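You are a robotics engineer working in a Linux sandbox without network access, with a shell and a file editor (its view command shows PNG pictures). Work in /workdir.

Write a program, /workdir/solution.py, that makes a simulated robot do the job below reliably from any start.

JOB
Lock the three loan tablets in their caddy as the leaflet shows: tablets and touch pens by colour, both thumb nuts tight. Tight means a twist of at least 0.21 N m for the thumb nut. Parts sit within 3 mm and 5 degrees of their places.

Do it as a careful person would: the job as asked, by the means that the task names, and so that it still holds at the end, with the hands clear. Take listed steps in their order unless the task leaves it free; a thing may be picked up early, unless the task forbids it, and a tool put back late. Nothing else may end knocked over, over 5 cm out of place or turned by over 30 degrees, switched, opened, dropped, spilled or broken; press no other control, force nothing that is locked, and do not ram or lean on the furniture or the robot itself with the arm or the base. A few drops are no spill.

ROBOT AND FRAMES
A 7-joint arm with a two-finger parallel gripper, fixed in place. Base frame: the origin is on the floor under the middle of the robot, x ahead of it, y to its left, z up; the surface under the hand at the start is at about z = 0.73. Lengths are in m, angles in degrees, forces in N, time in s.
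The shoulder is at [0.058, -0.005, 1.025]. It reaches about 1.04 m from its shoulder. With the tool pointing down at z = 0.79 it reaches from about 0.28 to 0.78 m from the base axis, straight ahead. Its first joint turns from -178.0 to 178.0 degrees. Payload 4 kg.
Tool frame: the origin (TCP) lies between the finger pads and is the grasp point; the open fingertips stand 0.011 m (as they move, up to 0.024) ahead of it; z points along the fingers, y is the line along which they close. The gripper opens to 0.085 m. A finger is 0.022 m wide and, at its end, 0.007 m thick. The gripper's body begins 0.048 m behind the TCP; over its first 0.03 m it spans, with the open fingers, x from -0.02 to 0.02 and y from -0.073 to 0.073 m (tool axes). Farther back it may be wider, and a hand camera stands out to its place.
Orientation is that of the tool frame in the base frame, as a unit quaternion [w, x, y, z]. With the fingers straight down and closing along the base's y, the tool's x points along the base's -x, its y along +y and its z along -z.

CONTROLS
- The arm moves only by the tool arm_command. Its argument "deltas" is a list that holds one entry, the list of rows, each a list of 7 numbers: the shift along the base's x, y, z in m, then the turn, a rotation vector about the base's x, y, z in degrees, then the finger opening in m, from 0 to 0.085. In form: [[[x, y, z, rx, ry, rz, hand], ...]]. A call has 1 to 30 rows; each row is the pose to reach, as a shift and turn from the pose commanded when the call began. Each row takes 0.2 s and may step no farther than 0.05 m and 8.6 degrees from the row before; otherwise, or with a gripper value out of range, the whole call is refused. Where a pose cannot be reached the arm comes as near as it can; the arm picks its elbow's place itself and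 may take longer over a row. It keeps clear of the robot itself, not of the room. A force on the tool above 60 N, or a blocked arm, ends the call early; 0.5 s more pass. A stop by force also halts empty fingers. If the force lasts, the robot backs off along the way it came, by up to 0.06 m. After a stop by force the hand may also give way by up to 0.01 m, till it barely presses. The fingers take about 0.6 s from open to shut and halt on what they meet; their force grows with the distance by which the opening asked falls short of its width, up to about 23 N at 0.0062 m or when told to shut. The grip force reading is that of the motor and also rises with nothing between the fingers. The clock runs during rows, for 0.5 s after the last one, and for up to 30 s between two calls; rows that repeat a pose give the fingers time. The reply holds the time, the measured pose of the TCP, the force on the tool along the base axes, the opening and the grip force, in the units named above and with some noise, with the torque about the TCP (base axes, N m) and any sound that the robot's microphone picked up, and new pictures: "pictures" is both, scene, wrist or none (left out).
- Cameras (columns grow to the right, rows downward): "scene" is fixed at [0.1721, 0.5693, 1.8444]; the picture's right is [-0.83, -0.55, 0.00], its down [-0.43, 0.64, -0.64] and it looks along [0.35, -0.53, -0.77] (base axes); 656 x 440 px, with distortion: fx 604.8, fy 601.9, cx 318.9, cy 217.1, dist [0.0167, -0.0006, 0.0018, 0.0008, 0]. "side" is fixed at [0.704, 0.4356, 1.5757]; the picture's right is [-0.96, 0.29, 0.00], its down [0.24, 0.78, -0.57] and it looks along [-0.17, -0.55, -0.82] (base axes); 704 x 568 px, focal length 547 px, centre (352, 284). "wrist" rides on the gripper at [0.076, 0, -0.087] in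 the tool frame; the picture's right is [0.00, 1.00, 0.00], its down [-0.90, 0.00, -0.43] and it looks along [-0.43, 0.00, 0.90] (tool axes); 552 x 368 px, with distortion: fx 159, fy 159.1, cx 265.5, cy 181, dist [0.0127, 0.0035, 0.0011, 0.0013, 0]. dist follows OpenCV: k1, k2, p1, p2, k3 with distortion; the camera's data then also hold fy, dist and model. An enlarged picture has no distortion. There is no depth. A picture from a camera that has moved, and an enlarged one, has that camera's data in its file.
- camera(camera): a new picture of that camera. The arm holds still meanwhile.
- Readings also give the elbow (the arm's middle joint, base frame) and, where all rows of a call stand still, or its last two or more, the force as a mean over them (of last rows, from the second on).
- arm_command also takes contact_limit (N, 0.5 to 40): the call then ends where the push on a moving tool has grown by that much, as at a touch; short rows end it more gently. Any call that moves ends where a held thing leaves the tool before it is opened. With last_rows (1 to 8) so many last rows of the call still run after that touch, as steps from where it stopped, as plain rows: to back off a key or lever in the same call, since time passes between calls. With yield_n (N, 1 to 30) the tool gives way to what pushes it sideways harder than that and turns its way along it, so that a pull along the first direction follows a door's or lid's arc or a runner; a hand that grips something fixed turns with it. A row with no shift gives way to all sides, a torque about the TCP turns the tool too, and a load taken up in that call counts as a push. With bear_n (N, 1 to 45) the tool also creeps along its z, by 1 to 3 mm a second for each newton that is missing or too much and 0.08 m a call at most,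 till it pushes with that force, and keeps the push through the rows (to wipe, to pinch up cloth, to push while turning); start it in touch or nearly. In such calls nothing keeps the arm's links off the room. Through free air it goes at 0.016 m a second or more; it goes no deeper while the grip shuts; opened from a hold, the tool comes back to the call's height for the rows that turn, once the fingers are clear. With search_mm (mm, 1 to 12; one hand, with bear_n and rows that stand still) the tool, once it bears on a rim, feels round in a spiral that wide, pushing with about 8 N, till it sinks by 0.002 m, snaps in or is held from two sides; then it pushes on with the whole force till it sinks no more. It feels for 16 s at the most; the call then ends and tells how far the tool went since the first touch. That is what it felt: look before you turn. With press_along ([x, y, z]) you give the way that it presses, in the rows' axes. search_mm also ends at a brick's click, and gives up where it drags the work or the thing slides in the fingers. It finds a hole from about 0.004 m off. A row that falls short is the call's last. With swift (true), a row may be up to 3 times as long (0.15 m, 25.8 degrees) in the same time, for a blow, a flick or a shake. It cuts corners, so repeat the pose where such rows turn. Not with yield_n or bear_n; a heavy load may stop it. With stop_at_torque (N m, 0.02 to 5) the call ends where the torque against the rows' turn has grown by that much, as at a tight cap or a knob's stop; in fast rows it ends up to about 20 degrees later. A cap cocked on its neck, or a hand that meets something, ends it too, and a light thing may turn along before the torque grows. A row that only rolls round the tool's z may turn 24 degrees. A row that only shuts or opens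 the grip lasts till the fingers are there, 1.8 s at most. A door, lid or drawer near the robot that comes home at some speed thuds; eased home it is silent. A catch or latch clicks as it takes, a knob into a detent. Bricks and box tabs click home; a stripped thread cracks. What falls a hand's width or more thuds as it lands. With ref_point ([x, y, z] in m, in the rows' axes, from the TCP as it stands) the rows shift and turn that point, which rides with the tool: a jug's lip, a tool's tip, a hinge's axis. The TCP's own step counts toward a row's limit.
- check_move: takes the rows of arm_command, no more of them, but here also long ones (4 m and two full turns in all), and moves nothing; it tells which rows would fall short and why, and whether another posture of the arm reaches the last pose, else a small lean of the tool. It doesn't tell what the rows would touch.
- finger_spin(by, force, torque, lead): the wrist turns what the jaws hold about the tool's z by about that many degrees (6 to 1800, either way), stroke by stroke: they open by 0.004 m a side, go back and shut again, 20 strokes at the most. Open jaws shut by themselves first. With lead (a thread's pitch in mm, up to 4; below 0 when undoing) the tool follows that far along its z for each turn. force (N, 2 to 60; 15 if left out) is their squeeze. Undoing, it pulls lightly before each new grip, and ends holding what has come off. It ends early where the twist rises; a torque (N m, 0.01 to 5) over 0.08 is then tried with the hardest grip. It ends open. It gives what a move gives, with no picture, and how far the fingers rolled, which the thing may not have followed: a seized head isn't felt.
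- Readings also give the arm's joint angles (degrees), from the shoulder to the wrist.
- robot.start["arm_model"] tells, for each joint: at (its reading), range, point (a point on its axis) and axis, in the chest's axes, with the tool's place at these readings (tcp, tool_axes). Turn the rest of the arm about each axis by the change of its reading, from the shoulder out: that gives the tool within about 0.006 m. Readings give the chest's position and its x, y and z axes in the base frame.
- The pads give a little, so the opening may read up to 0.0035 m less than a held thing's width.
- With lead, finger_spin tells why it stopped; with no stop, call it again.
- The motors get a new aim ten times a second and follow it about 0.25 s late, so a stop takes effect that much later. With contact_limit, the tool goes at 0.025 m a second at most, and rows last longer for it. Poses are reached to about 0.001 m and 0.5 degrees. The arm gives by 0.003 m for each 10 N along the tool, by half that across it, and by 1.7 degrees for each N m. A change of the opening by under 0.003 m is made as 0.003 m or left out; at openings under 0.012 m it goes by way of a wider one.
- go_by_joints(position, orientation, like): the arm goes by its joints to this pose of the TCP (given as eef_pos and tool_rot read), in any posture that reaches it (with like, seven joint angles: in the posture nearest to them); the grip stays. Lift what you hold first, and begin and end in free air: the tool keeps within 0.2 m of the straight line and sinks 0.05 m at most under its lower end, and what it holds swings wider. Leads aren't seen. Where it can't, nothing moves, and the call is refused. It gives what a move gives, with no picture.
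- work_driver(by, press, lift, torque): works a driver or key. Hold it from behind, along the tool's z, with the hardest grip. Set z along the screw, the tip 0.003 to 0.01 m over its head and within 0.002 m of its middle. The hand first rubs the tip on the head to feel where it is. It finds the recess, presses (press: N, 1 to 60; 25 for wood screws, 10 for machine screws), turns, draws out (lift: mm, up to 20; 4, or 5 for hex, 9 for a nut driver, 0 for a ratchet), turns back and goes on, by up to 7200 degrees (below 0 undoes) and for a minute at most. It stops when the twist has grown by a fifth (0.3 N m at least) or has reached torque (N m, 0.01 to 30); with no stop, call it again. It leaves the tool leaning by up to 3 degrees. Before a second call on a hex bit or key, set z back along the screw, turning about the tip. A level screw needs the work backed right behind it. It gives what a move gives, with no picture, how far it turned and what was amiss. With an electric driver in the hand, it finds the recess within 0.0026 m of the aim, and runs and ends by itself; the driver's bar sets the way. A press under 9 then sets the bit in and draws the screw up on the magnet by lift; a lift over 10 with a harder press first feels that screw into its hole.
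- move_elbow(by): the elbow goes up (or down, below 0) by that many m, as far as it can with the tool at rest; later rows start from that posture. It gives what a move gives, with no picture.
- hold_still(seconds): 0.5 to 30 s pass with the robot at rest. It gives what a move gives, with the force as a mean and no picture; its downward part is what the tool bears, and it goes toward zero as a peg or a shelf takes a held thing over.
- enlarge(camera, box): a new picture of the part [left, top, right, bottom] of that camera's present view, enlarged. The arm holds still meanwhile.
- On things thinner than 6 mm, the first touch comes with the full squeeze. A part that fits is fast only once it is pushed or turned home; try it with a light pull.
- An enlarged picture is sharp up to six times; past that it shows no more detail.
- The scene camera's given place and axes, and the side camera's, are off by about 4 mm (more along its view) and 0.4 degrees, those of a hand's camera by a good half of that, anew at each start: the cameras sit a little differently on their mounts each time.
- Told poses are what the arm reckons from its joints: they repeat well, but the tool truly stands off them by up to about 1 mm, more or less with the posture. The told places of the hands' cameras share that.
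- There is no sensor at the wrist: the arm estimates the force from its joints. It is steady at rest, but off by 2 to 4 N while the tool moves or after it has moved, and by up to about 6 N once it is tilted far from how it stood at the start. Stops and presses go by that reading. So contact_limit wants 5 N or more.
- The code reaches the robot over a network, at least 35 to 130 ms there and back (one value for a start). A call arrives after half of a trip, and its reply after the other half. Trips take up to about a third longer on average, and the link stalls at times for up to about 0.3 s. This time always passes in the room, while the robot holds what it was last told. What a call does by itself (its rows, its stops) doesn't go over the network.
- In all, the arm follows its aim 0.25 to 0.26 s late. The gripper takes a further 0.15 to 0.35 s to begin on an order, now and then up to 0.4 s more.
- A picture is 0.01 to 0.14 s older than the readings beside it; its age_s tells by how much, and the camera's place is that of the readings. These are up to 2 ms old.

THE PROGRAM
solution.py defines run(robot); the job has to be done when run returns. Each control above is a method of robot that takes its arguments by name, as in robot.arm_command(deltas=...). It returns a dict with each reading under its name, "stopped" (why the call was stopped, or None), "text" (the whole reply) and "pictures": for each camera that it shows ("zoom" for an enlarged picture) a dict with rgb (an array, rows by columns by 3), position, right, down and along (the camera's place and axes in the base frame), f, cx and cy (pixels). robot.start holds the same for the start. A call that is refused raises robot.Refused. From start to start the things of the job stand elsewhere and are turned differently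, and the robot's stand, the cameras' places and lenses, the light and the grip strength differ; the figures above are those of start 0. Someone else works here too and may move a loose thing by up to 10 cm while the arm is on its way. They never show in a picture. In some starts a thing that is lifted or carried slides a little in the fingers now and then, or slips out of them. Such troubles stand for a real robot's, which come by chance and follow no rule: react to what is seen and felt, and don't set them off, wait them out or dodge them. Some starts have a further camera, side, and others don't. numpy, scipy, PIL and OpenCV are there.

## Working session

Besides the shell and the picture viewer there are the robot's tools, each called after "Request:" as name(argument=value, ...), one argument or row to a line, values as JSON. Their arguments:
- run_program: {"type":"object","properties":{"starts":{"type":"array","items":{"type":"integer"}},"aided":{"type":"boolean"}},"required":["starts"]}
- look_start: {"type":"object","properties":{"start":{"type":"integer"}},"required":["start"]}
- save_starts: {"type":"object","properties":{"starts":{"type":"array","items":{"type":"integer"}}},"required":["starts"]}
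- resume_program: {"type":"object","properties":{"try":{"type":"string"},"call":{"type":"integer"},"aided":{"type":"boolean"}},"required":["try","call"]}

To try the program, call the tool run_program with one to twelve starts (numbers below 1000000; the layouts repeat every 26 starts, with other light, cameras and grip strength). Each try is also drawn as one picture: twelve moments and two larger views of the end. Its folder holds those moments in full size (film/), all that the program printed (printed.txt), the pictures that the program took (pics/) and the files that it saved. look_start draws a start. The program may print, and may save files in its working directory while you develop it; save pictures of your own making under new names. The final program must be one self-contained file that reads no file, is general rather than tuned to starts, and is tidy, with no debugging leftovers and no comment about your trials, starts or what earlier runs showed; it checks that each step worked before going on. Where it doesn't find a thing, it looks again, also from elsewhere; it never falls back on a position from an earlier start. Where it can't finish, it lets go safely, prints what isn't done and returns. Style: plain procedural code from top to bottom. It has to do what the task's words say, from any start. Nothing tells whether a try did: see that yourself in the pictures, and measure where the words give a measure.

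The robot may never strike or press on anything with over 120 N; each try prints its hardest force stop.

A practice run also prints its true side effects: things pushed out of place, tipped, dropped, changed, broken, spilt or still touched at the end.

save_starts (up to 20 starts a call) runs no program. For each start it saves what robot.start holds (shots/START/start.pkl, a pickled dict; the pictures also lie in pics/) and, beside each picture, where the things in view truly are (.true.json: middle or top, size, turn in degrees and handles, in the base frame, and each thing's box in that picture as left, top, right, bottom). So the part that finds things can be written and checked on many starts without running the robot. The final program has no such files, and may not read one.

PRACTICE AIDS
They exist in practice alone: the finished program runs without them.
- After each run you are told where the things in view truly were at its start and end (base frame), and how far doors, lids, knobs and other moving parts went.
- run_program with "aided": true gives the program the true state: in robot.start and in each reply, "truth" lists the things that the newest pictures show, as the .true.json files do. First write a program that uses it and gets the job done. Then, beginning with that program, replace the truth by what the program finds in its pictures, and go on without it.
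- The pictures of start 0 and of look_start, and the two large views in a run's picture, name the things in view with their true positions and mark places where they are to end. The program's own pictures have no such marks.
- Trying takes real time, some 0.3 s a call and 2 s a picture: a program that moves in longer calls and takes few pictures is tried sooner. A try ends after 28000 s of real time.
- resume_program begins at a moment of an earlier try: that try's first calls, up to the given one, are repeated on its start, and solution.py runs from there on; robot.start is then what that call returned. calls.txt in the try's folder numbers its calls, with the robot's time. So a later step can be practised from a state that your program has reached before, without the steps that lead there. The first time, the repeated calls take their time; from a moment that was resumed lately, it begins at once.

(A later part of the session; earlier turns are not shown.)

Request:
run_program(
  starts=[344,345,346,347,348,349,350,351,352,353,354,355],
)

```text
start 344: the program ran to its end; ended at 1817 s after 768 calls; force stops 0; side effects: none; picture: runs/100_start344/film.png
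truly, at the start (base frame, m): caddy base middle [0.565, -0.172, 0.815], turned -92.0 degrees; loan tablet middle [0.605, 0.133, 0.803], turned -90.0 degrees; loan tablet middle [0.605, 0.165, 0.803], turned -90.0 degrees; loan tablet middle [0.605, 0.198, 0.803], turned -90.0 degrees; divider middle [0.605, 0.23, 0.776], turned -90.0 degrees; divider middle [0.605, 0.257, 0.776], turned -90.0 degrees; divider middle [0.605, 0.284, 0.776], turned -90.0 degrees; divider middle [0.605, 0.311, 0.776], turned -90.0 degrees; touch pen middle [0.63, 0.37, 0.789], turned -90.0 degrees; touch pen middle [0.67, 0.37, 0.789], turned -90.0 degrees; touch pen middle [0.71, 0.37, 0.789], turned -90.0 degrees; lock bar middle [0.654, 0.028, 0.736], turned -20.0 degrees; spacer sleeve middle [0.743, 0.212, 0.748], turned 162.0 degrees; spacer sleeve middle [0.377, 0.19, 0.748], turned -103.0 degrees; thumb nut middle [0.418, 0.105, 0.737], turned -11.0 degrees; thumb nut middle [0.467, -0.011, 0.737], turned -33.0 degrees
truly, at the end (base frame, m): caddy base middle [0.566, -0.172, 0.815], turned -92.0 degrees; loan tablet middle [0.58, -0.173, 0.805], turned -92.0 degrees; loan tablet middle [0.578, -0.212, 0.805], turned -92.0 degrees; loan tablet middle [0.581, -0.133, 0.805], turned -92.0 degrees; divider middle [0.58, -0.153, 0.778], turned -92.0 degrees; divider middle [0.579, -0.193, 0.778], turned -92.0 degrees; divider middle [0.581, -0.113, 0.778], turned -92.0 degrees; divider middle [0.577, -0.233, 0.778], turned -92.0 degrees; touch pen middle [0.451, -0.208, 0.791], turned -123.0 degrees; touch pen middle [0.453, -0.129, 0.791], turned -138.0 degrees; touch pen middle [0.452, -0.168, 0.791], turned -122.0 degrees; lock bar middle [0.58, -0.173, 0.882], turned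 -92.0 degrees; spacer sleeve middle [0.583, -0.085, 0.858], turned 140.0 degrees; spacer sleeve middle [0.577, -0.261, 0.858], turned -165.0 degrees; thumb nut middle [0.583, -0.085, 0.895], turned -33.0 degrees; thumb nut middle [0.577, -0.261, 0.895], turned -60.0 degrees
thumb nut: it is no longer where it was
Done: the tablets are locked in their caddy.

start 345: the program ran to its end; ended at 1806 s after 748 calls; force stops 0; side effects: none; picture: runs/100_start345/film.png
truly, at the start (base frame, m): caddy base middle [0.706, 0.265, 0.815], turned -36.0 degrees; loan tablet middle [0.511, 0.486, 0.803], turned -45.0 degrees; loan tablet middle [0.488, 0.509, 0.803], turned -45.0 degrees; loan tablet middle [0.465, 0.532, 0.803], turned -45.0 degrees; divider middle [0.442, 0.555, 0.776], turned -45.0 degrees; divider middle [0.423, 0.574, 0.776], turned -45.0 degrees; divider middle [0.404, 0.593, 0.776], turned -45.0 degrees; divider middle [0.385, 0.612, 0.776], turned -45.0 degrees; touch pen middle [0.361, 0.672, 0.789], turned -45.0 degrees; touch pen middle [0.389, 0.7, 0.789], turned -45.0 degrees; touch pen middle [0.417, 0.728, 0.789], turned -45.0 degrees; lock bar middle [0.615, 0.415, 0.736], turned 38.0 degrees; spacer sleeve middle [0.377, 0.435, 0.748], turned -61.0 degrees; spacer sleeve middle [0.413, 0.389, 0.748], turned 16.0 degrees; thumb nut middle [0.535, 0.167, 0.737], turned -76.0 degrees; thumb nut middle [0.461, 0.319, 0.737], turned -165.0 degrees
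truly, at the end (base frame, m): caddy base middle [0.706, 0.265, 0.815], turned -36.0 degrees; loan tablet middle [0.715, 0.277, 0.805], turned -36.0 degrees; loan tablet middle [0.747, 0.254, 0.805], turned -36.0 degrees; loan tablet middle [0.682, 0.3, 0.805], turned -36.0 degrees; divider middle [0.698, 0.288, 0.778], turned -36.0 degrees; divider middle [0.731, 0.265, 0.778], turned -36.0 degrees; divider middle [0.665, 0.311, 0.778], turned -36.0 degrees; divider middle [0.763, 0.241, 0.778], turned -36.0 degrees; touch pen middle [0.672, 0.15, 0.791], turned -51.0 degrees; touch pen middle [0.608, 0.196, 0.791], turned -65.0 degrees; touch pen middle [0.64, 0.173, 0.791], turned -65.0 degrees; lock bar middle [0.715, 0.277, 0.882], turned -36.0 degrees; spacer sleeve middle [0.643, 0.328, 0.858], turned -86.0 degrees; spacer sleeve middle [0.786, 0.225, 0.858], turned -2.0 degrees; thumb nut middle [0.786, 0.225, 0.895], turned -35.0 degrees; thumb nut middle [0.643, 0.328, 0.895], turned 174.0 degrees
Done: the tablets are locked in their caddy.

start 346: the program ran to its end; ended at 1781 s after 729 calls; force stops 0; side effects: none; picture: runs/100_start346/film.png
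truly, at the start (base frame, m): caddy base middle [0.649, -0.213, 0.815], turned -86.0 degrees; loan tablet middle [0.655, 0.083, 0.803], turned -90.0 degrees; loan tablet middle [0.655, 0.115, 0.803], turned -90.0 degrees; loan tablet middle [0.655, 0.148, 0.803], turned -90.0 degrees; divider middle [0.655, 0.18, 0.776], turned -90.0 degrees; divider middle [0.655, 0.207, 0.776], turned -90.0 degrees; divider middle [0.655, 0.234, 0.776], turned -90.0 degrees; divider middle [0.655, 0.261, 0.776], turned -90.0 degrees; touch pen middle [0.68, 0.32, 0.789], turned -90.0 degrees; touch pen middle [0.72, 0.32, 0.789], turned -90.0 degrees; touch pen middle [0.76, 0.32, 0.789], turned -90.0 degrees; lock bar middle [0.627, -0.049, 0.736], turned -6.0 degrees; spacer sleeve middle [0.452, 0.151, 0.748], turned -150.0 degrees; spacer sleeve middle [0.549, 0.311, 0.748], turned -166.0 degrees; thumb nut middle [0.538, 0.037, 0.737], turned 14.0 degrees; thumb nut middle [0.59, 0.031, 0.737], turned -87.0 degrees
truly, at the end (base frame, m): caddy base middle [0.649, -0.213, 0.815], turned -86.0 degrees; loan tablet middle [0.663, -0.212, 0.805], turned -86.0 degrees; loan tablet middle [0.667, -0.252, 0.805], turned -86.0 degrees; loan tablet middle [0.66, -0.173, 0.805], turned -86.0 degrees; divider middle [0.662, -0.193, 0.778], turned -86.0 degrees; divider middle [0.665, -0.232, 0.778], turned -86.0 degrees; divider middle [0.659, -0.152, 0.778], turned -86.0 degrees; divider middle [0.667, -0.272, 0.778], turned -86.0 degrees; touch pen middle [0.539, -0.261, 0.791], turned -116.0 degrees; touch pen middle [0.533, -0.181, 0.791], turned -131.0 degrees; touch pen middle [0.536, -0.221, 0.791], turned -117.0 degrees; lock bar middle [0.664, -0.213, 0.882], turned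 -86.0 degrees; spacer sleeve middle [0.67, -0.3, 0.858], turned 170.0 degrees; spacer sleeve middle [0.658, -0.125, 0.858], turned 149.0 degrees; thumb nut middle [0.67, -0.3, 0.895], turned -52.0 degrees; thumb nut middle [0.657, -0.125, 0.895], turned -154.0 degrees
Done: the tablets are locked in their caddy.

start 347: the program ran to its end; ended at 1792 s after 785 calls; force stops 0; side effects: none; picture: runs/100_start347/film.png
truly, at the start (base frame, m): caddy base middle [0.649, -0.155, 0.815], turned -92.0 degrees; loan tablet middle [0.655, 0.133, 0.803], turned -90.0 degrees; loan tablet middle [0.655, 0.165, 0.803], turned -90.0 degrees; loan tablet middle [0.655, 0.198, 0.803], turned -90.0 degrees; divider middle [0.655, 0.23, 0.776], turned -90.0 degrees; divider middle [0.655, 0.257, 0.776], turned -90.0 degrees; divider middle [0.655, 0.284, 0.776], turned -90.0 degrees; divider middle [0.655, 0.311, 0.776], turned -90.0 degrees; touch pen middle [0.68, 0.37, 0.789], turned -90.0 degrees; touch pen middle [0.72, 0.37, 0.789], turned -90.0 degrees; touch pen middle [0.76, 0.37, 0.789], turned -90.0 degrees; lock bar middle [0.632, 0.019, 0.736], turned 0.0 degrees; spacer sleeve middle [0.609, 0.338, 0.748], turned 140.0 degrees; spacer sleeve middle [0.457, 0.168, 0.748], turned -69.0 degrees; thumb nut middle [0.465, -0.013, 0.737], turned 20.0 degrees; thumb nut middle [0.516, 0.071, 0.737], turned -84.0 degrees
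truly, at the end (base frame, m): caddy base middle [0.649, -0.156, 0.815], turned -92.0 degrees; loan tablet middle [0.663, -0.156, 0.805], turned -93.0 degrees; loan tablet middle [0.661, -0.196, 0.805], turned -93.0 degrees; loan tablet middle [0.665, -0.116, 0.805], turned -93.0 degrees; divider middle [0.664, -0.137, 0.778], turned -93.0 degrees; divider middle [0.662, -0.176, 0.778], turned -92.0 degrees; divider middle [0.666, -0.097, 0.778], turned -92.0 degrees; divider middle [0.66, -0.216, 0.778], turned -92.0 degrees; touch pen middle [0.534, -0.191, 0.791], turned -123.0 degrees; touch pen middle [0.538, -0.111, 0.791], turned -138.0 degrees; touch pen middle [0.536, -0.151, 0.791], turned -123.0 degrees; lock bar middle [0.664, -0.157, 0.882], turned -93.0 degrees; spacer sleeve middle [0.659, -0.245, 0.858], turned 32.0 degrees; spacer sleeve middle [0.667, -0.068, 0.858], turned -103.0 degrees; thumb nut middle [0.667, -0.068, 0.895], turned 21.0 degrees; thumb nut middle [0.66, -0.244, 0.895], turned -113.0 degrees
Done: the tablets are locked in their caddy.

start 348: the program ran to its end; ended at 1761 s after 755 calls; force stops 0; side effects: none; picture: runs/100_start348/film.png
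truly, at the start (base frame, m): caddy base middle [0.68, 0.25, 0.815], turned -66.0 degrees; loan tablet middle [0.511, 0.486, 0.803], turned -45.0 degrees; loan tablet middle [0.488, 0.509, 0.803], turned -45.0 degrees; loan tablet middle [0.465, 0.532, 0.803], turned -45.0 degrees; divider middle [0.442, 0.555, 0.776], turned -45.0 degrees; divider middle [0.423, 0.574, 0.776], turned -45.0 degrees; divider middle [0.404, 0.593, 0.776], turned -45.0 degrees; divider middle [0.385, 0.612, 0.776], turned -45.0 degrees; touch pen middle [0.361, 0.672, 0.789], turned -45.0 degrees; touch pen middle [0.389, 0.7, 0.789], turned -45.0 degrees; touch pen middle [0.417, 0.728, 0.789], turned -45.0 degrees; lock bar middle [0.585, 0.416, 0.736], turned 47.0 degrees; spacer sleeve middle [0.356, 0.399, 0.748], turned -151.0 degrees; spacer sleeve middle [0.328, 0.446, 0.748], turned 137.0 degrees; thumb nut middle [0.39, 0.244, 0.737], turned 142.0 degrees; thumb nut middle [0.514, 0.426, 0.737], turned 55.0 degrees
truly, at the end (base frame, m): caddy base middle [0.68, 0.251, 0.815], turned -66.0 degrees; loan tablet middle [0.693, 0.257, 0.805], turned -66.0 degrees; loan tablet middle [0.71, 0.22, 0.805], turned -66.0 degrees; loan tablet middle [0.677, 0.293, 0.805], turned -66.0 degrees; divider middle [0.685, 0.275, 0.778], turned -66.0 degrees; divider middle [0.701, 0.238, 0.778], turned -66.0 degrees; divider middle [0.668, 0.311, 0.778], turned -66.0 degrees; divider middle [0.717, 0.202, 0.778], turned -66.0 degrees; touch pen middle [0.593, 0.168, 0.791], turned -81.0 degrees; touch pen middle [0.559, 0.24, 0.791], turned -81.0 degrees; touch pen middle [0.577, 0.204, 0.791], turned -66.0 degrees; lock bar middle [0.693, 0.257, 0.882], turned -66.0 degrees;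 spacer sleeve middle [0.729, 0.176, 0.858], turned 163.0 degrees; spacer sleeve middle [0.657, 0.337, 0.858], turned 100.0 degrees; thumb nut middle [0.657, 0.337, 0.895], turned 139.0 degrees; thumb nut middle [0.729, 0.176, 0.895], turned 98.0 degrees
Done: the tablets are locked in their caddy.

start 349: the program ran to its end; ended at 1782 s after 727 calls; force stops 0; side effects: none; picture: runs/100_start349/film.png
truly, at the start (base frame, m): caddy base middle [0.557, -0.118, 0.815], turned -97.0 degrees; loan tablet middle [0.605, 0.183, 0.803], turned -90.0 degrees; loan tablet middle [0.605, 0.215, 0.803], turned -90.0 degrees; loan tablet middle [0.605, 0.248, 0.803], turned -90.0 degrees; divider middle [0.605, 0.28, 0.776], turned -90.0 degrees; divider middle [0.605, 0.307, 0.776], turned -90.0 degrees; divider middle [0.605, 0.334, 0.776], turned -90.0 degrees; divider middle [0.605, 0.361, 0.776], turned -90.0 degrees; touch pen middle [0.63, 0.42, 0.789], turned -90.0 degrees; touch pen middle [0.67, 0.42, 0.789], turned -90.0 degrees; touch pen middle [0.71, 0.42, 0.789], turned -90.0 degrees; lock bar middle [0.537, 0.037, 0.736], turned 3.0 degrees; spacer sleeve middle [0.365, -0.049, 0.748], turned -28.0 degrees; spacer sleeve middle [0.441, 0.336, 0.748], turned -55.0 degrees; thumb nut middle [0.357, 0.034, 0.737], turned -124.0 degrees; model star base middle [0.546, -0.33, 0.741], turned -90.0 degrees
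truly, at the end (base frame, m): caddy base middle [0.557, -0.118, 0.815], turned -98.0 degrees; loan tablet middle [0.571, -0.119, 0.805], turned -98.0 degrees; loan tablet middle [0.566, -0.159, 0.805], turned -98.0 degrees; loan tablet middle [0.576, -0.08, 0.805], turned -98.0 degrees; divider middle [0.574, -0.1, 0.778], turned -98.0 degrees; divider middle [0.568, -0.139, 0.778], turned -98.0 degrees; divider middle [0.579, -0.06, 0.778], turned -98.0 degrees; divider middle [0.563, -0.179, 0.778], turned -98.0 degrees; touch pen middle [0.439, -0.142, 0.791], turned -128.0 degrees; touch pen middle [0.449, -0.063, 0.791], turned -128.0 degrees; touch pen middle [0.444, -0.102, 0.791], turned -128.0 degrees; lock bar middle [0.572, -0.12, 0.882], turned -98.0 degrees; spacer sleeve middle [0.559, -0.207, 0.858], turned -78.0 degrees; spacer sleeve middle [0.583, -0.032, 0.858], turned -112.0 degrees; thumb nut middle [0.583, -0.033, 0.895], turned -127.0 degrees; thumb nut middle [0.56, -0.207, 0.895], turned -26.0 degrees
thumb nut: the post is no longer where it was
Done: the tablets are locked in their caddy.

start 350: the program ran to its end; ended at 2070 s after 902 calls; force stops 0; side effects: none; picture: runs/100_start350/film.png
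truly, at the start (base frame, m): caddy base middle [0.529, -0.148, 0.815], turned -92.0 degrees; loan tablet middle [0.605, 0.133, 0.803], turned -90.0 degrees; loan tablet middle [0.605, 0.165, 0.803], turned -90.0 degrees; loan tablet middle [0.605, 0.198, 0.803], turned -90.0 degrees; divider middle [0.605, 0.23, 0.776], turned -90.0 degrees; divider middle [0.605, 0.257, 0.776], turned -90.0 degrees; divider middle [0.605, 0.284, 0.776], turned -90.0 degrees; divider middle [0.605, 0.311, 0.776], turned -90.0 degrees; touch pen middle [0.63, 0.37, 0.789], turned -90.0 degrees; touch pen middle [0.67, 0.37, 0.789], turned -90.0 degrees; touch pen middle [0.71, 0.37, 0.789], turned -90.0 degrees; lock bar middle [0.527, 0.004, 0.736], turned -2.0 degrees; spacer sleeve middle [0.416, 0.306, 0.748], turned 99.0 degrees; spacer sleeve middle [0.724, 0.011, 0.748], turned -133.0 degrees; thumb nut middle [0.352, -0.005, 0.737], turned -142.0 degrees; thumb nut middle [0.576, 0.074, 0.737], turned 155.0 degrees
truly, at the end (base frame, m): caddy base middle [0.529, -0.148, 0.815], turned -92.0 degrees; loan tablet middle [0.543, -0.148, 0.805], turned -92.0 degrees; loan tablet middle [0.541, -0.188, 0.805], turned -92.0 degrees; loan tablet middle [0.545, -0.108, 0.805], turned -92.0 degrees; divider middle [0.544, -0.129, 0.778], turned -92.0 degrees; divider middle [0.543, -0.168, 0.778], turned -92.0 degrees; divider middle [0.545, -0.088, 0.778], turned -92.0 degrees; divider middle [0.54, -0.208, 0.778], turned -92.0 degrees; touch pen middle [0.414, -0.183, 0.791], turned -125.0 degrees; touch pen middle [0.417, -0.103, 0.791], turned -137.0 degrees; touch pen middle [0.415, -0.143, 0.791], turned -124.0 degrees; lock bar middle [0.543, -0.148, 0.882], turned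 -92.0 degrees; spacer sleeve middle [0.54, -0.236, 0.858], turned 23.0 degrees; spacer sleeve middle [0.547, -0.06, 0.858], turned -134.0 degrees; thumb nut middle [0.547, -0.06, 0.895], turned -131.0 degrees; thumb nut middle [0.54, -0.236, 0.895], turned 112.0 degrees
lock bar: the arm was stopped on its way (stopped in row 5: the held thing left the tool; the commanded pose is now the measured one)
lock bar: the arm was stopped on its way (stopped in row 7: the held thing left the tool; the commanded pose is now the measured one)
Done: the tablets are locked in their caddy.

start 351: the program ran to its end; ended at 1889 s after 800 calls; force stops 0; side effects: none; picture: runs/100_start351/film.png
truly, at the start (base frame, m): caddy base middle [0.656, -0.109, 0.815], turned -91.0 degrees; loan tablet middle [0.655, 0.183, 0.803], turned -90.0 degrees; loan tablet middle [0.655, 0.215, 0.803], turned -90.0 degrees; loan tablet middle [0.655, 0.248, 0.803], turned -90.0 degrees; divider middle [0.655, 0.28, 0.776], turned -90.0 degrees; divider middle [0.655, 0.307, 0.776], turned -90.0 degrees; divider middle [0.655, 0.334, 0.776], turned -90.0 degrees; divider middle [0.655, 0.361, 0.776], turned -90.0 degrees; touch pen middle [0.68, 0.42, 0.789], turned -90.0 degrees; touch pen middle [0.72, 0.42, 0.789], turned -90.0 degrees; touch pen middle [0.76, 0.42, 0.789], turned -90.0 degrees; lock bar middle [0.703, 0.034, 0.736], turned 2.0 degrees; spacer sleeve middle [0.605, 0.416, 0.748], turned 63.0 degrees; spacer sleeve middle [0.614, 0.127, 0.748], turned -135.0 degrees; thumb nut middle [0.529, 0.126, 0.737], turned 39.0 degrees; thumb nut middle [0.536, 0.068, 0.737], turned -92.0 degrees
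truly, at the end (base frame, m): caddy base middle [0.657, -0.109, 0.815], turned -91.0 degrees; loan tablet middle [0.671, -0.11, 0.805], turned -91.0 degrees; loan tablet middle [0.67, -0.15, 0.805], turned -91.0 degrees; loan tablet middle [0.67, -0.07, 0.805], turned -91.0 degrees; divider middle [0.67, -0.09, 0.778], turned -91.0 degrees; divider middle [0.67, -0.13, 0.778], turned -91.0 degrees; divider middle [0.671, -0.05, 0.778], turned -91.0 degrees; divider middle [0.669, -0.17, 0.778], turned -91.0 degrees; touch pen middle [0.542, -0.148, 0.791], turned -121.0 degrees; touch pen middle [0.544, -0.068, 0.791], turned -123.0 degrees; touch pen middle [0.543, -0.108, 0.791], turned -108.0 degrees; lock bar middle [0.671, -0.109, 0.882], turned -91.0 degrees; spacer sleeve middle [0.669, -0.198, 0.858], turned 8.0 degrees; spacer sleeve middle [0.672, -0.022, 0.858], turned -157.0 degrees; thumb nut middle [0.669, -0.198, 0.895], turned 11.0 degrees; thumb nut middle [0.672, -0.022, 0.895], turned -108.0 degrees
thumb nut: it is no longer where it was
Done: the tablets are locked in their caddy.

start 352: the program ran to its end; ended at 1946 s after 840 calls; force stops 0; side effects: none; picture: runs/100_start352/film.png
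truly, at the start (base frame, m): caddy base middle [0.619, -0.227, 0.815], turned -85.0 degrees; loan tablet middle [0.605, 0.083, 0.803], turned -90.0 degrees; loan tablet middle [0.605, 0.115, 0.803], turned -90.0 degrees; loan tablet middle [0.605, 0.148, 0.803], turned -90.0 degrees; divider middle [0.605, 0.18, 0.776], turned -90.0 degrees; divider middle [0.605, 0.207, 0.776], turned -90.0 degrees; divider middle [0.605, 0.234, 0.776], turned -90.0 degrees; divider middle [0.605, 0.261, 0.776], turned -90.0 degrees; touch pen middle [0.63, 0.32, 0.789], turned -90.0 degrees; touch pen middle [0.67, 0.32, 0.789], turned -90.0 degrees; touch pen middle [0.71, 0.32, 0.789], turned -90.0 degrees; lock bar middle [0.347, -0.109, 0.736], turned -105.0 degrees; spacer sleeve middle [0.46, 0.092, 0.748], turned 105.0 degrees; spacer sleeve middle [0.76, 0.302, 0.748], turned -162.0 degrees; thumb nut middle [0.431, -0.007, 0.737], turned 101.0 degrees; thumb nut middle [0.615, -0.001, 0.737], turned 102.0 degrees
truly, at the end (base frame, m): caddy base middle [0.62, -0.227, 0.815], turned -85.0 degrees; loan tablet middle [0.633, -0.226, 0.805], turned -84.0 degrees; loan tablet middle [0.637, -0.266, 0.805], turned -84.0 degrees; loan tablet middle [0.629, -0.186, 0.805], turned -84.0 degrees; divider middle [0.632, -0.206, 0.778], turned -85.0 degrees; divider middle [0.635, -0.246, 0.778], turned -85.0 degrees; divider middle [0.628, -0.166, 0.778], turned -85.0 degrees; divider middle [0.639, -0.285, 0.778], turned -85.0 degrees; touch pen middle [0.51, -0.278, 0.791], turned -115.0 degrees; touch pen middle [0.503, -0.198, 0.791], turned -129.0 degrees; touch pen middle [0.507, -0.238, 0.791], turned -115.0 degrees; lock bar middle [0.634, -0.226, 0.882], turned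 -85.0 degrees; spacer sleeve middle [0.642, -0.313, 0.858], turned 64.0 degrees; spacer sleeve middle [0.626, -0.138, 0.858], turned 157.0 degrees; thumb nut middle [0.625, -0.138, 0.895], turned 98.0 degrees; thumb nut middle [0.642, -0.313, 0.895], turned 84.0 degrees
Done: the tablets are locked in their caddy.

start 353: the program ran to its end; ended at 1815 s after 783 calls; force stops 0; side effects: none; picture: runs/100_start353/film.png
truly, at the start (base frame, m): caddy base middle [0.525, -0.494, 0.815], turned -99.0 degrees; loan tablet middle [0.605, -0.217, 0.803], turned -90.0 degrees; loan tablet middle [0.605, -0.185, 0.803], turned -90.0 degrees; loan tablet middle [0.605, -0.152, 0.803], turned -90.0 degrees; divider middle [0.605, -0.12, 0.776], turned -90.0 degrees; divider middle [0.605, -0.093, 0.776], turned -90.0 degrees; divider middle [0.605, -0.066, 0.776], turned -90.0 degrees; divider middle [0.605, -0.039, 0.776], turned -90.0 degrees; touch pen middle [0.63, 0.02, 0.789], turned -90.0 degrees; touch pen middle [0.67, 0.02, 0.789], turned -90.0 degrees; touch pen middle [0.71, 0.02, 0.789], turned -90.0 degrees; lock bar middle [0.459, -0.325, 0.736], turned 5.0 degrees; spacer sleeve middle [0.858, 0.036, 0.748], turned -175.0 degrees; spacer sleeve middle [0.36, -0.156, 0.748], turned 80.0 degrees; thumb nut middle [0.421, -0.237, 0.737], turned -68.0 degrees; thumb nut middle [0.62, -0.312, 0.737], turned -21.0 degrees
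truly, at the end (base frame, m): caddy base middle [0.525, -0.493, 0.815], turned -99.0 degrees; loan tablet middle [0.54, -0.495, 0.805], turned -99.0 degrees; loan tablet middle [0.533, -0.535, 0.805], turned -99.0 degrees; loan tablet middle [0.545, -0.456, 0.805], turned -99.0 degrees; divider middle [0.542, -0.476, 0.778], turned -99.0 degrees; divider middle [0.536, -0.515, 0.778], turned -99.0 degrees; divider middle [0.548, -0.436, 0.778], turned -99.0 degrees; divider middle [0.529, -0.555, 0.778], turned -99.0 degrees; touch pen middle [0.407, -0.514, 0.791], turned -100.0 degrees; touch pen middle [0.42, -0.435, 0.791], turned -114.0 degrees; touch pen middle [0.413, -0.475, 0.791], turned -99.0 degrees; lock bar middle [0.54, -0.496, 0.882], turned -99.0 degrees; spacer sleeve middle [0.553, -0.409, 0.858], turned 130.0 degrees; spacer sleeve middle [0.525, -0.582, 0.858], turned -78.0 degrees; thumb nut middle [0.553, -0.409, 0.895], turned -77.0 degrees; thumb nut middle [0.525, -0.582, 0.895], turned -38.0 degrees
Done: the tablets are locked in their caddy.

start 354: the program ran to its end; ended at 1826 s after 801 calls; force stops 0; side effects: none; picture: runs/100_start354/film.png
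truly, at the start (base frame, m): caddy base middle [0.586, -0.032, 0.815], turned -79.0 degrees; loan tablet middle [0.605, 0.233, 0.803], turned -90.0 degrees; loan tablet middle [0.605, 0.265, 0.803], turned -90.0 degrees; loan tablet middle [0.605, 0.298, 0.803], turned -90.0 degrees; divider middle [0.605, 0.33, 0.776], turned -90.0 degrees; divider middle [0.605, 0.357, 0.776], turned -90.0 degrees; divider middle [0.605, 0.384, 0.776], turned -90.0 degrees; divider middle [0.605, 0.411, 0.776], turned -90.0 degrees; touch pen middle [0.63, 0.47, 0.789], turned -90.0 degrees; touch pen middle [0.67, 0.47, 0.789], turned -90.0 degrees; touch pen middle [0.71, 0.47, 0.789], turned -90.0 degrees; lock bar middle [0.607, 0.155, 0.736], turned -2.0 degrees; spacer sleeve middle [0.362, 0.32, 0.748], turned -59.0 degrees; spacer sleeve middle [0.595, 0.447, 0.748], turned 127.0 degrees; thumb nut middle [0.426, 0.226, 0.737], turned 112.0 degrees; thumb nut middle [0.395, 0.157, 0.737], turned -88.0 degrees
truly, at the end (base frame, m): caddy base middle [0.587, -0.032, 0.815], turned -79.0 degrees; loan tablet middle [0.601, -0.029, 0.805], turned -79.0 degrees; loan tablet middle [0.608, -0.069, 0.805], turned -79.0 degrees; loan tablet middle [0.593, 0.01, 0.805], turned -79.0 degrees; divider middle [0.597, -0.01, 0.778], turned -79.0 degrees; divider middle [0.605, -0.049, 0.778], turned -79.0 degrees; divider middle [0.589, 0.029, 0.778], turned -79.0 degrees; divider middle [0.612, -0.088, 0.778], turned -79.0 degrees; touch pen middle [0.483, -0.092, 0.791], turned -124.0 degrees; touch pen middle [0.468, -0.014, 0.791], turned -139.0 degrees; touch pen middle [0.476, -0.053, 0.791], turned -94.0 degrees; lock bar middle [0.601, -0.03, 0.882], turned -79.0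 degrees; spacer sleeve middle [0.584, 0.057, 0.858], turned -99.0 degrees; spacer sleeve middle [0.617, -0.116, 0.858], turned 3.0 degrees; thumb nut middle [0.584, 0.057, 0.895], turned 94.0 degrees; thumb nut middle [0.617, -0.116, 0.895], turned -145.0 degrees
Done: the tablets are locked in their caddy.

start 355: the program ran to its end; ended at 1764 s after 726 calls; force stops 0; side effects: none; picture: runs/100_start355/film.png
truly, at the start (base frame, m): caddy base middle [0.685, -0.126, 0.815], turned -90.0 degrees; loan tablet middle [0.655, 0.133, 0.803], turned -90.0 degrees; loan tablet middle [0.655, 0.165, 0.803], turned -90.0 degrees; loan tablet middle [0.655, 0.198, 0.803], turned -90.0 degrees; divider middle [0.655, 0.23, 0.776], turned -90.0 degrees; divider middle [0.655, 0.257, 0.776], turned -90.0 degrees; divider middle [0.655, 0.284, 0.776], turned -90.0 degrees; divider middle [0.655, 0.311, 0.776], turned -90.0 degrees; touch pen middle [0.68, 0.37, 0.789], turned -90.0 degrees; touch pen middle [0.72, 0.37, 0.789], turned -90.0 degrees; touch pen middle [0.76, 0.37, 0.789], turned -90.0 degrees; lock bar middle [0.393, -0.067, 0.736], turned -113.0 degrees; spacer sleeve middle [0.427, 0.286, 0.748], turned -51.0 degrees; spacer sleeve middle [0.576, 0.361, 0.748], turned -63.0 degrees; thumb nut middle [0.557, 0.015, 0.737], turned -100.0 degrees; thumb nut middle [0.684, 0.078, 0.737], turned -6.0 degrees
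truly, at the end (base frame, m): caddy base middle [0.686, -0.126, 0.815], turned -90.0 degrees; loan tablet middle [0.699, -0.126, 0.805], turned -90.0 degrees; loan tablet middle [0.7, -0.166, 0.805], turned -90.0 degrees; loan tablet middle [0.7, -0.086, 0.805], turned -90.0 degrees; divider middle [0.7, -0.106, 0.778], turned -90.0 degrees; divider middle [0.699, -0.146, 0.778], turned -90.0 degrees; divider middle [0.7, -0.066, 0.778], turned -90.0 degrees; divider middle [0.699, -0.186, 0.778], turned -91.0 degrees; touch pen middle [0.572, -0.165, 0.791], turned -121.0 degrees; touch pen middle [0.573, -0.085, 0.791], turned -136.0 degrees; touch pen middle [0.572, -0.125, 0.791], turned -121.0 degrees; lock bar middle [0.7, -0.127, 0.882], turned 89.0 degrees; spacer sleeve middle [0.701, -0.038, 0.858], turned -97.0 degrees; spacer sleeve middle [0.699, -0.214, 0.858], turned -108.0 degrees; thumb nut middle [0.699, -0.214, 0.895], turned -157.0 degrees; thumb nut middle [0.7, -0.038, 0.895], turned -2.0 degrees
Done: the tablets are locked in their caddy.
```

```bash
cd /workdir && md5sum solution.py final_1950.py && wc -l solution.py && python3 -m py_compile solution.py && echo compiled && grep -nE "open\(|pickle|imwrite|\.save\(|truth|np\.load|imread|TODO|debug|DEBUG" solution.py | head -20; grep -nE "^(import|from) " solution.py; grep -niE "start [0-9]|run [0-9]|trial|earlier run" solution.py | head
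```

```text
c6ee304075eab4cff9296a1d5eccf4de  solution.py
c6ee304075eab4cff9296a1d5eccf4de  final_1950.py
2134 solution.py
compiled
7:from contextlib import suppress
8:from functools import lru_cache
9:from itertools import chain, pairwise, product
10:from types import SimpleNamespace as Record
12:import cv2
13:import numpy as np
14:from numpy.linalg import inv, norm
15:from scipy.optimize import least_squares
16:from scipy.spatial.transform import Rotation
```

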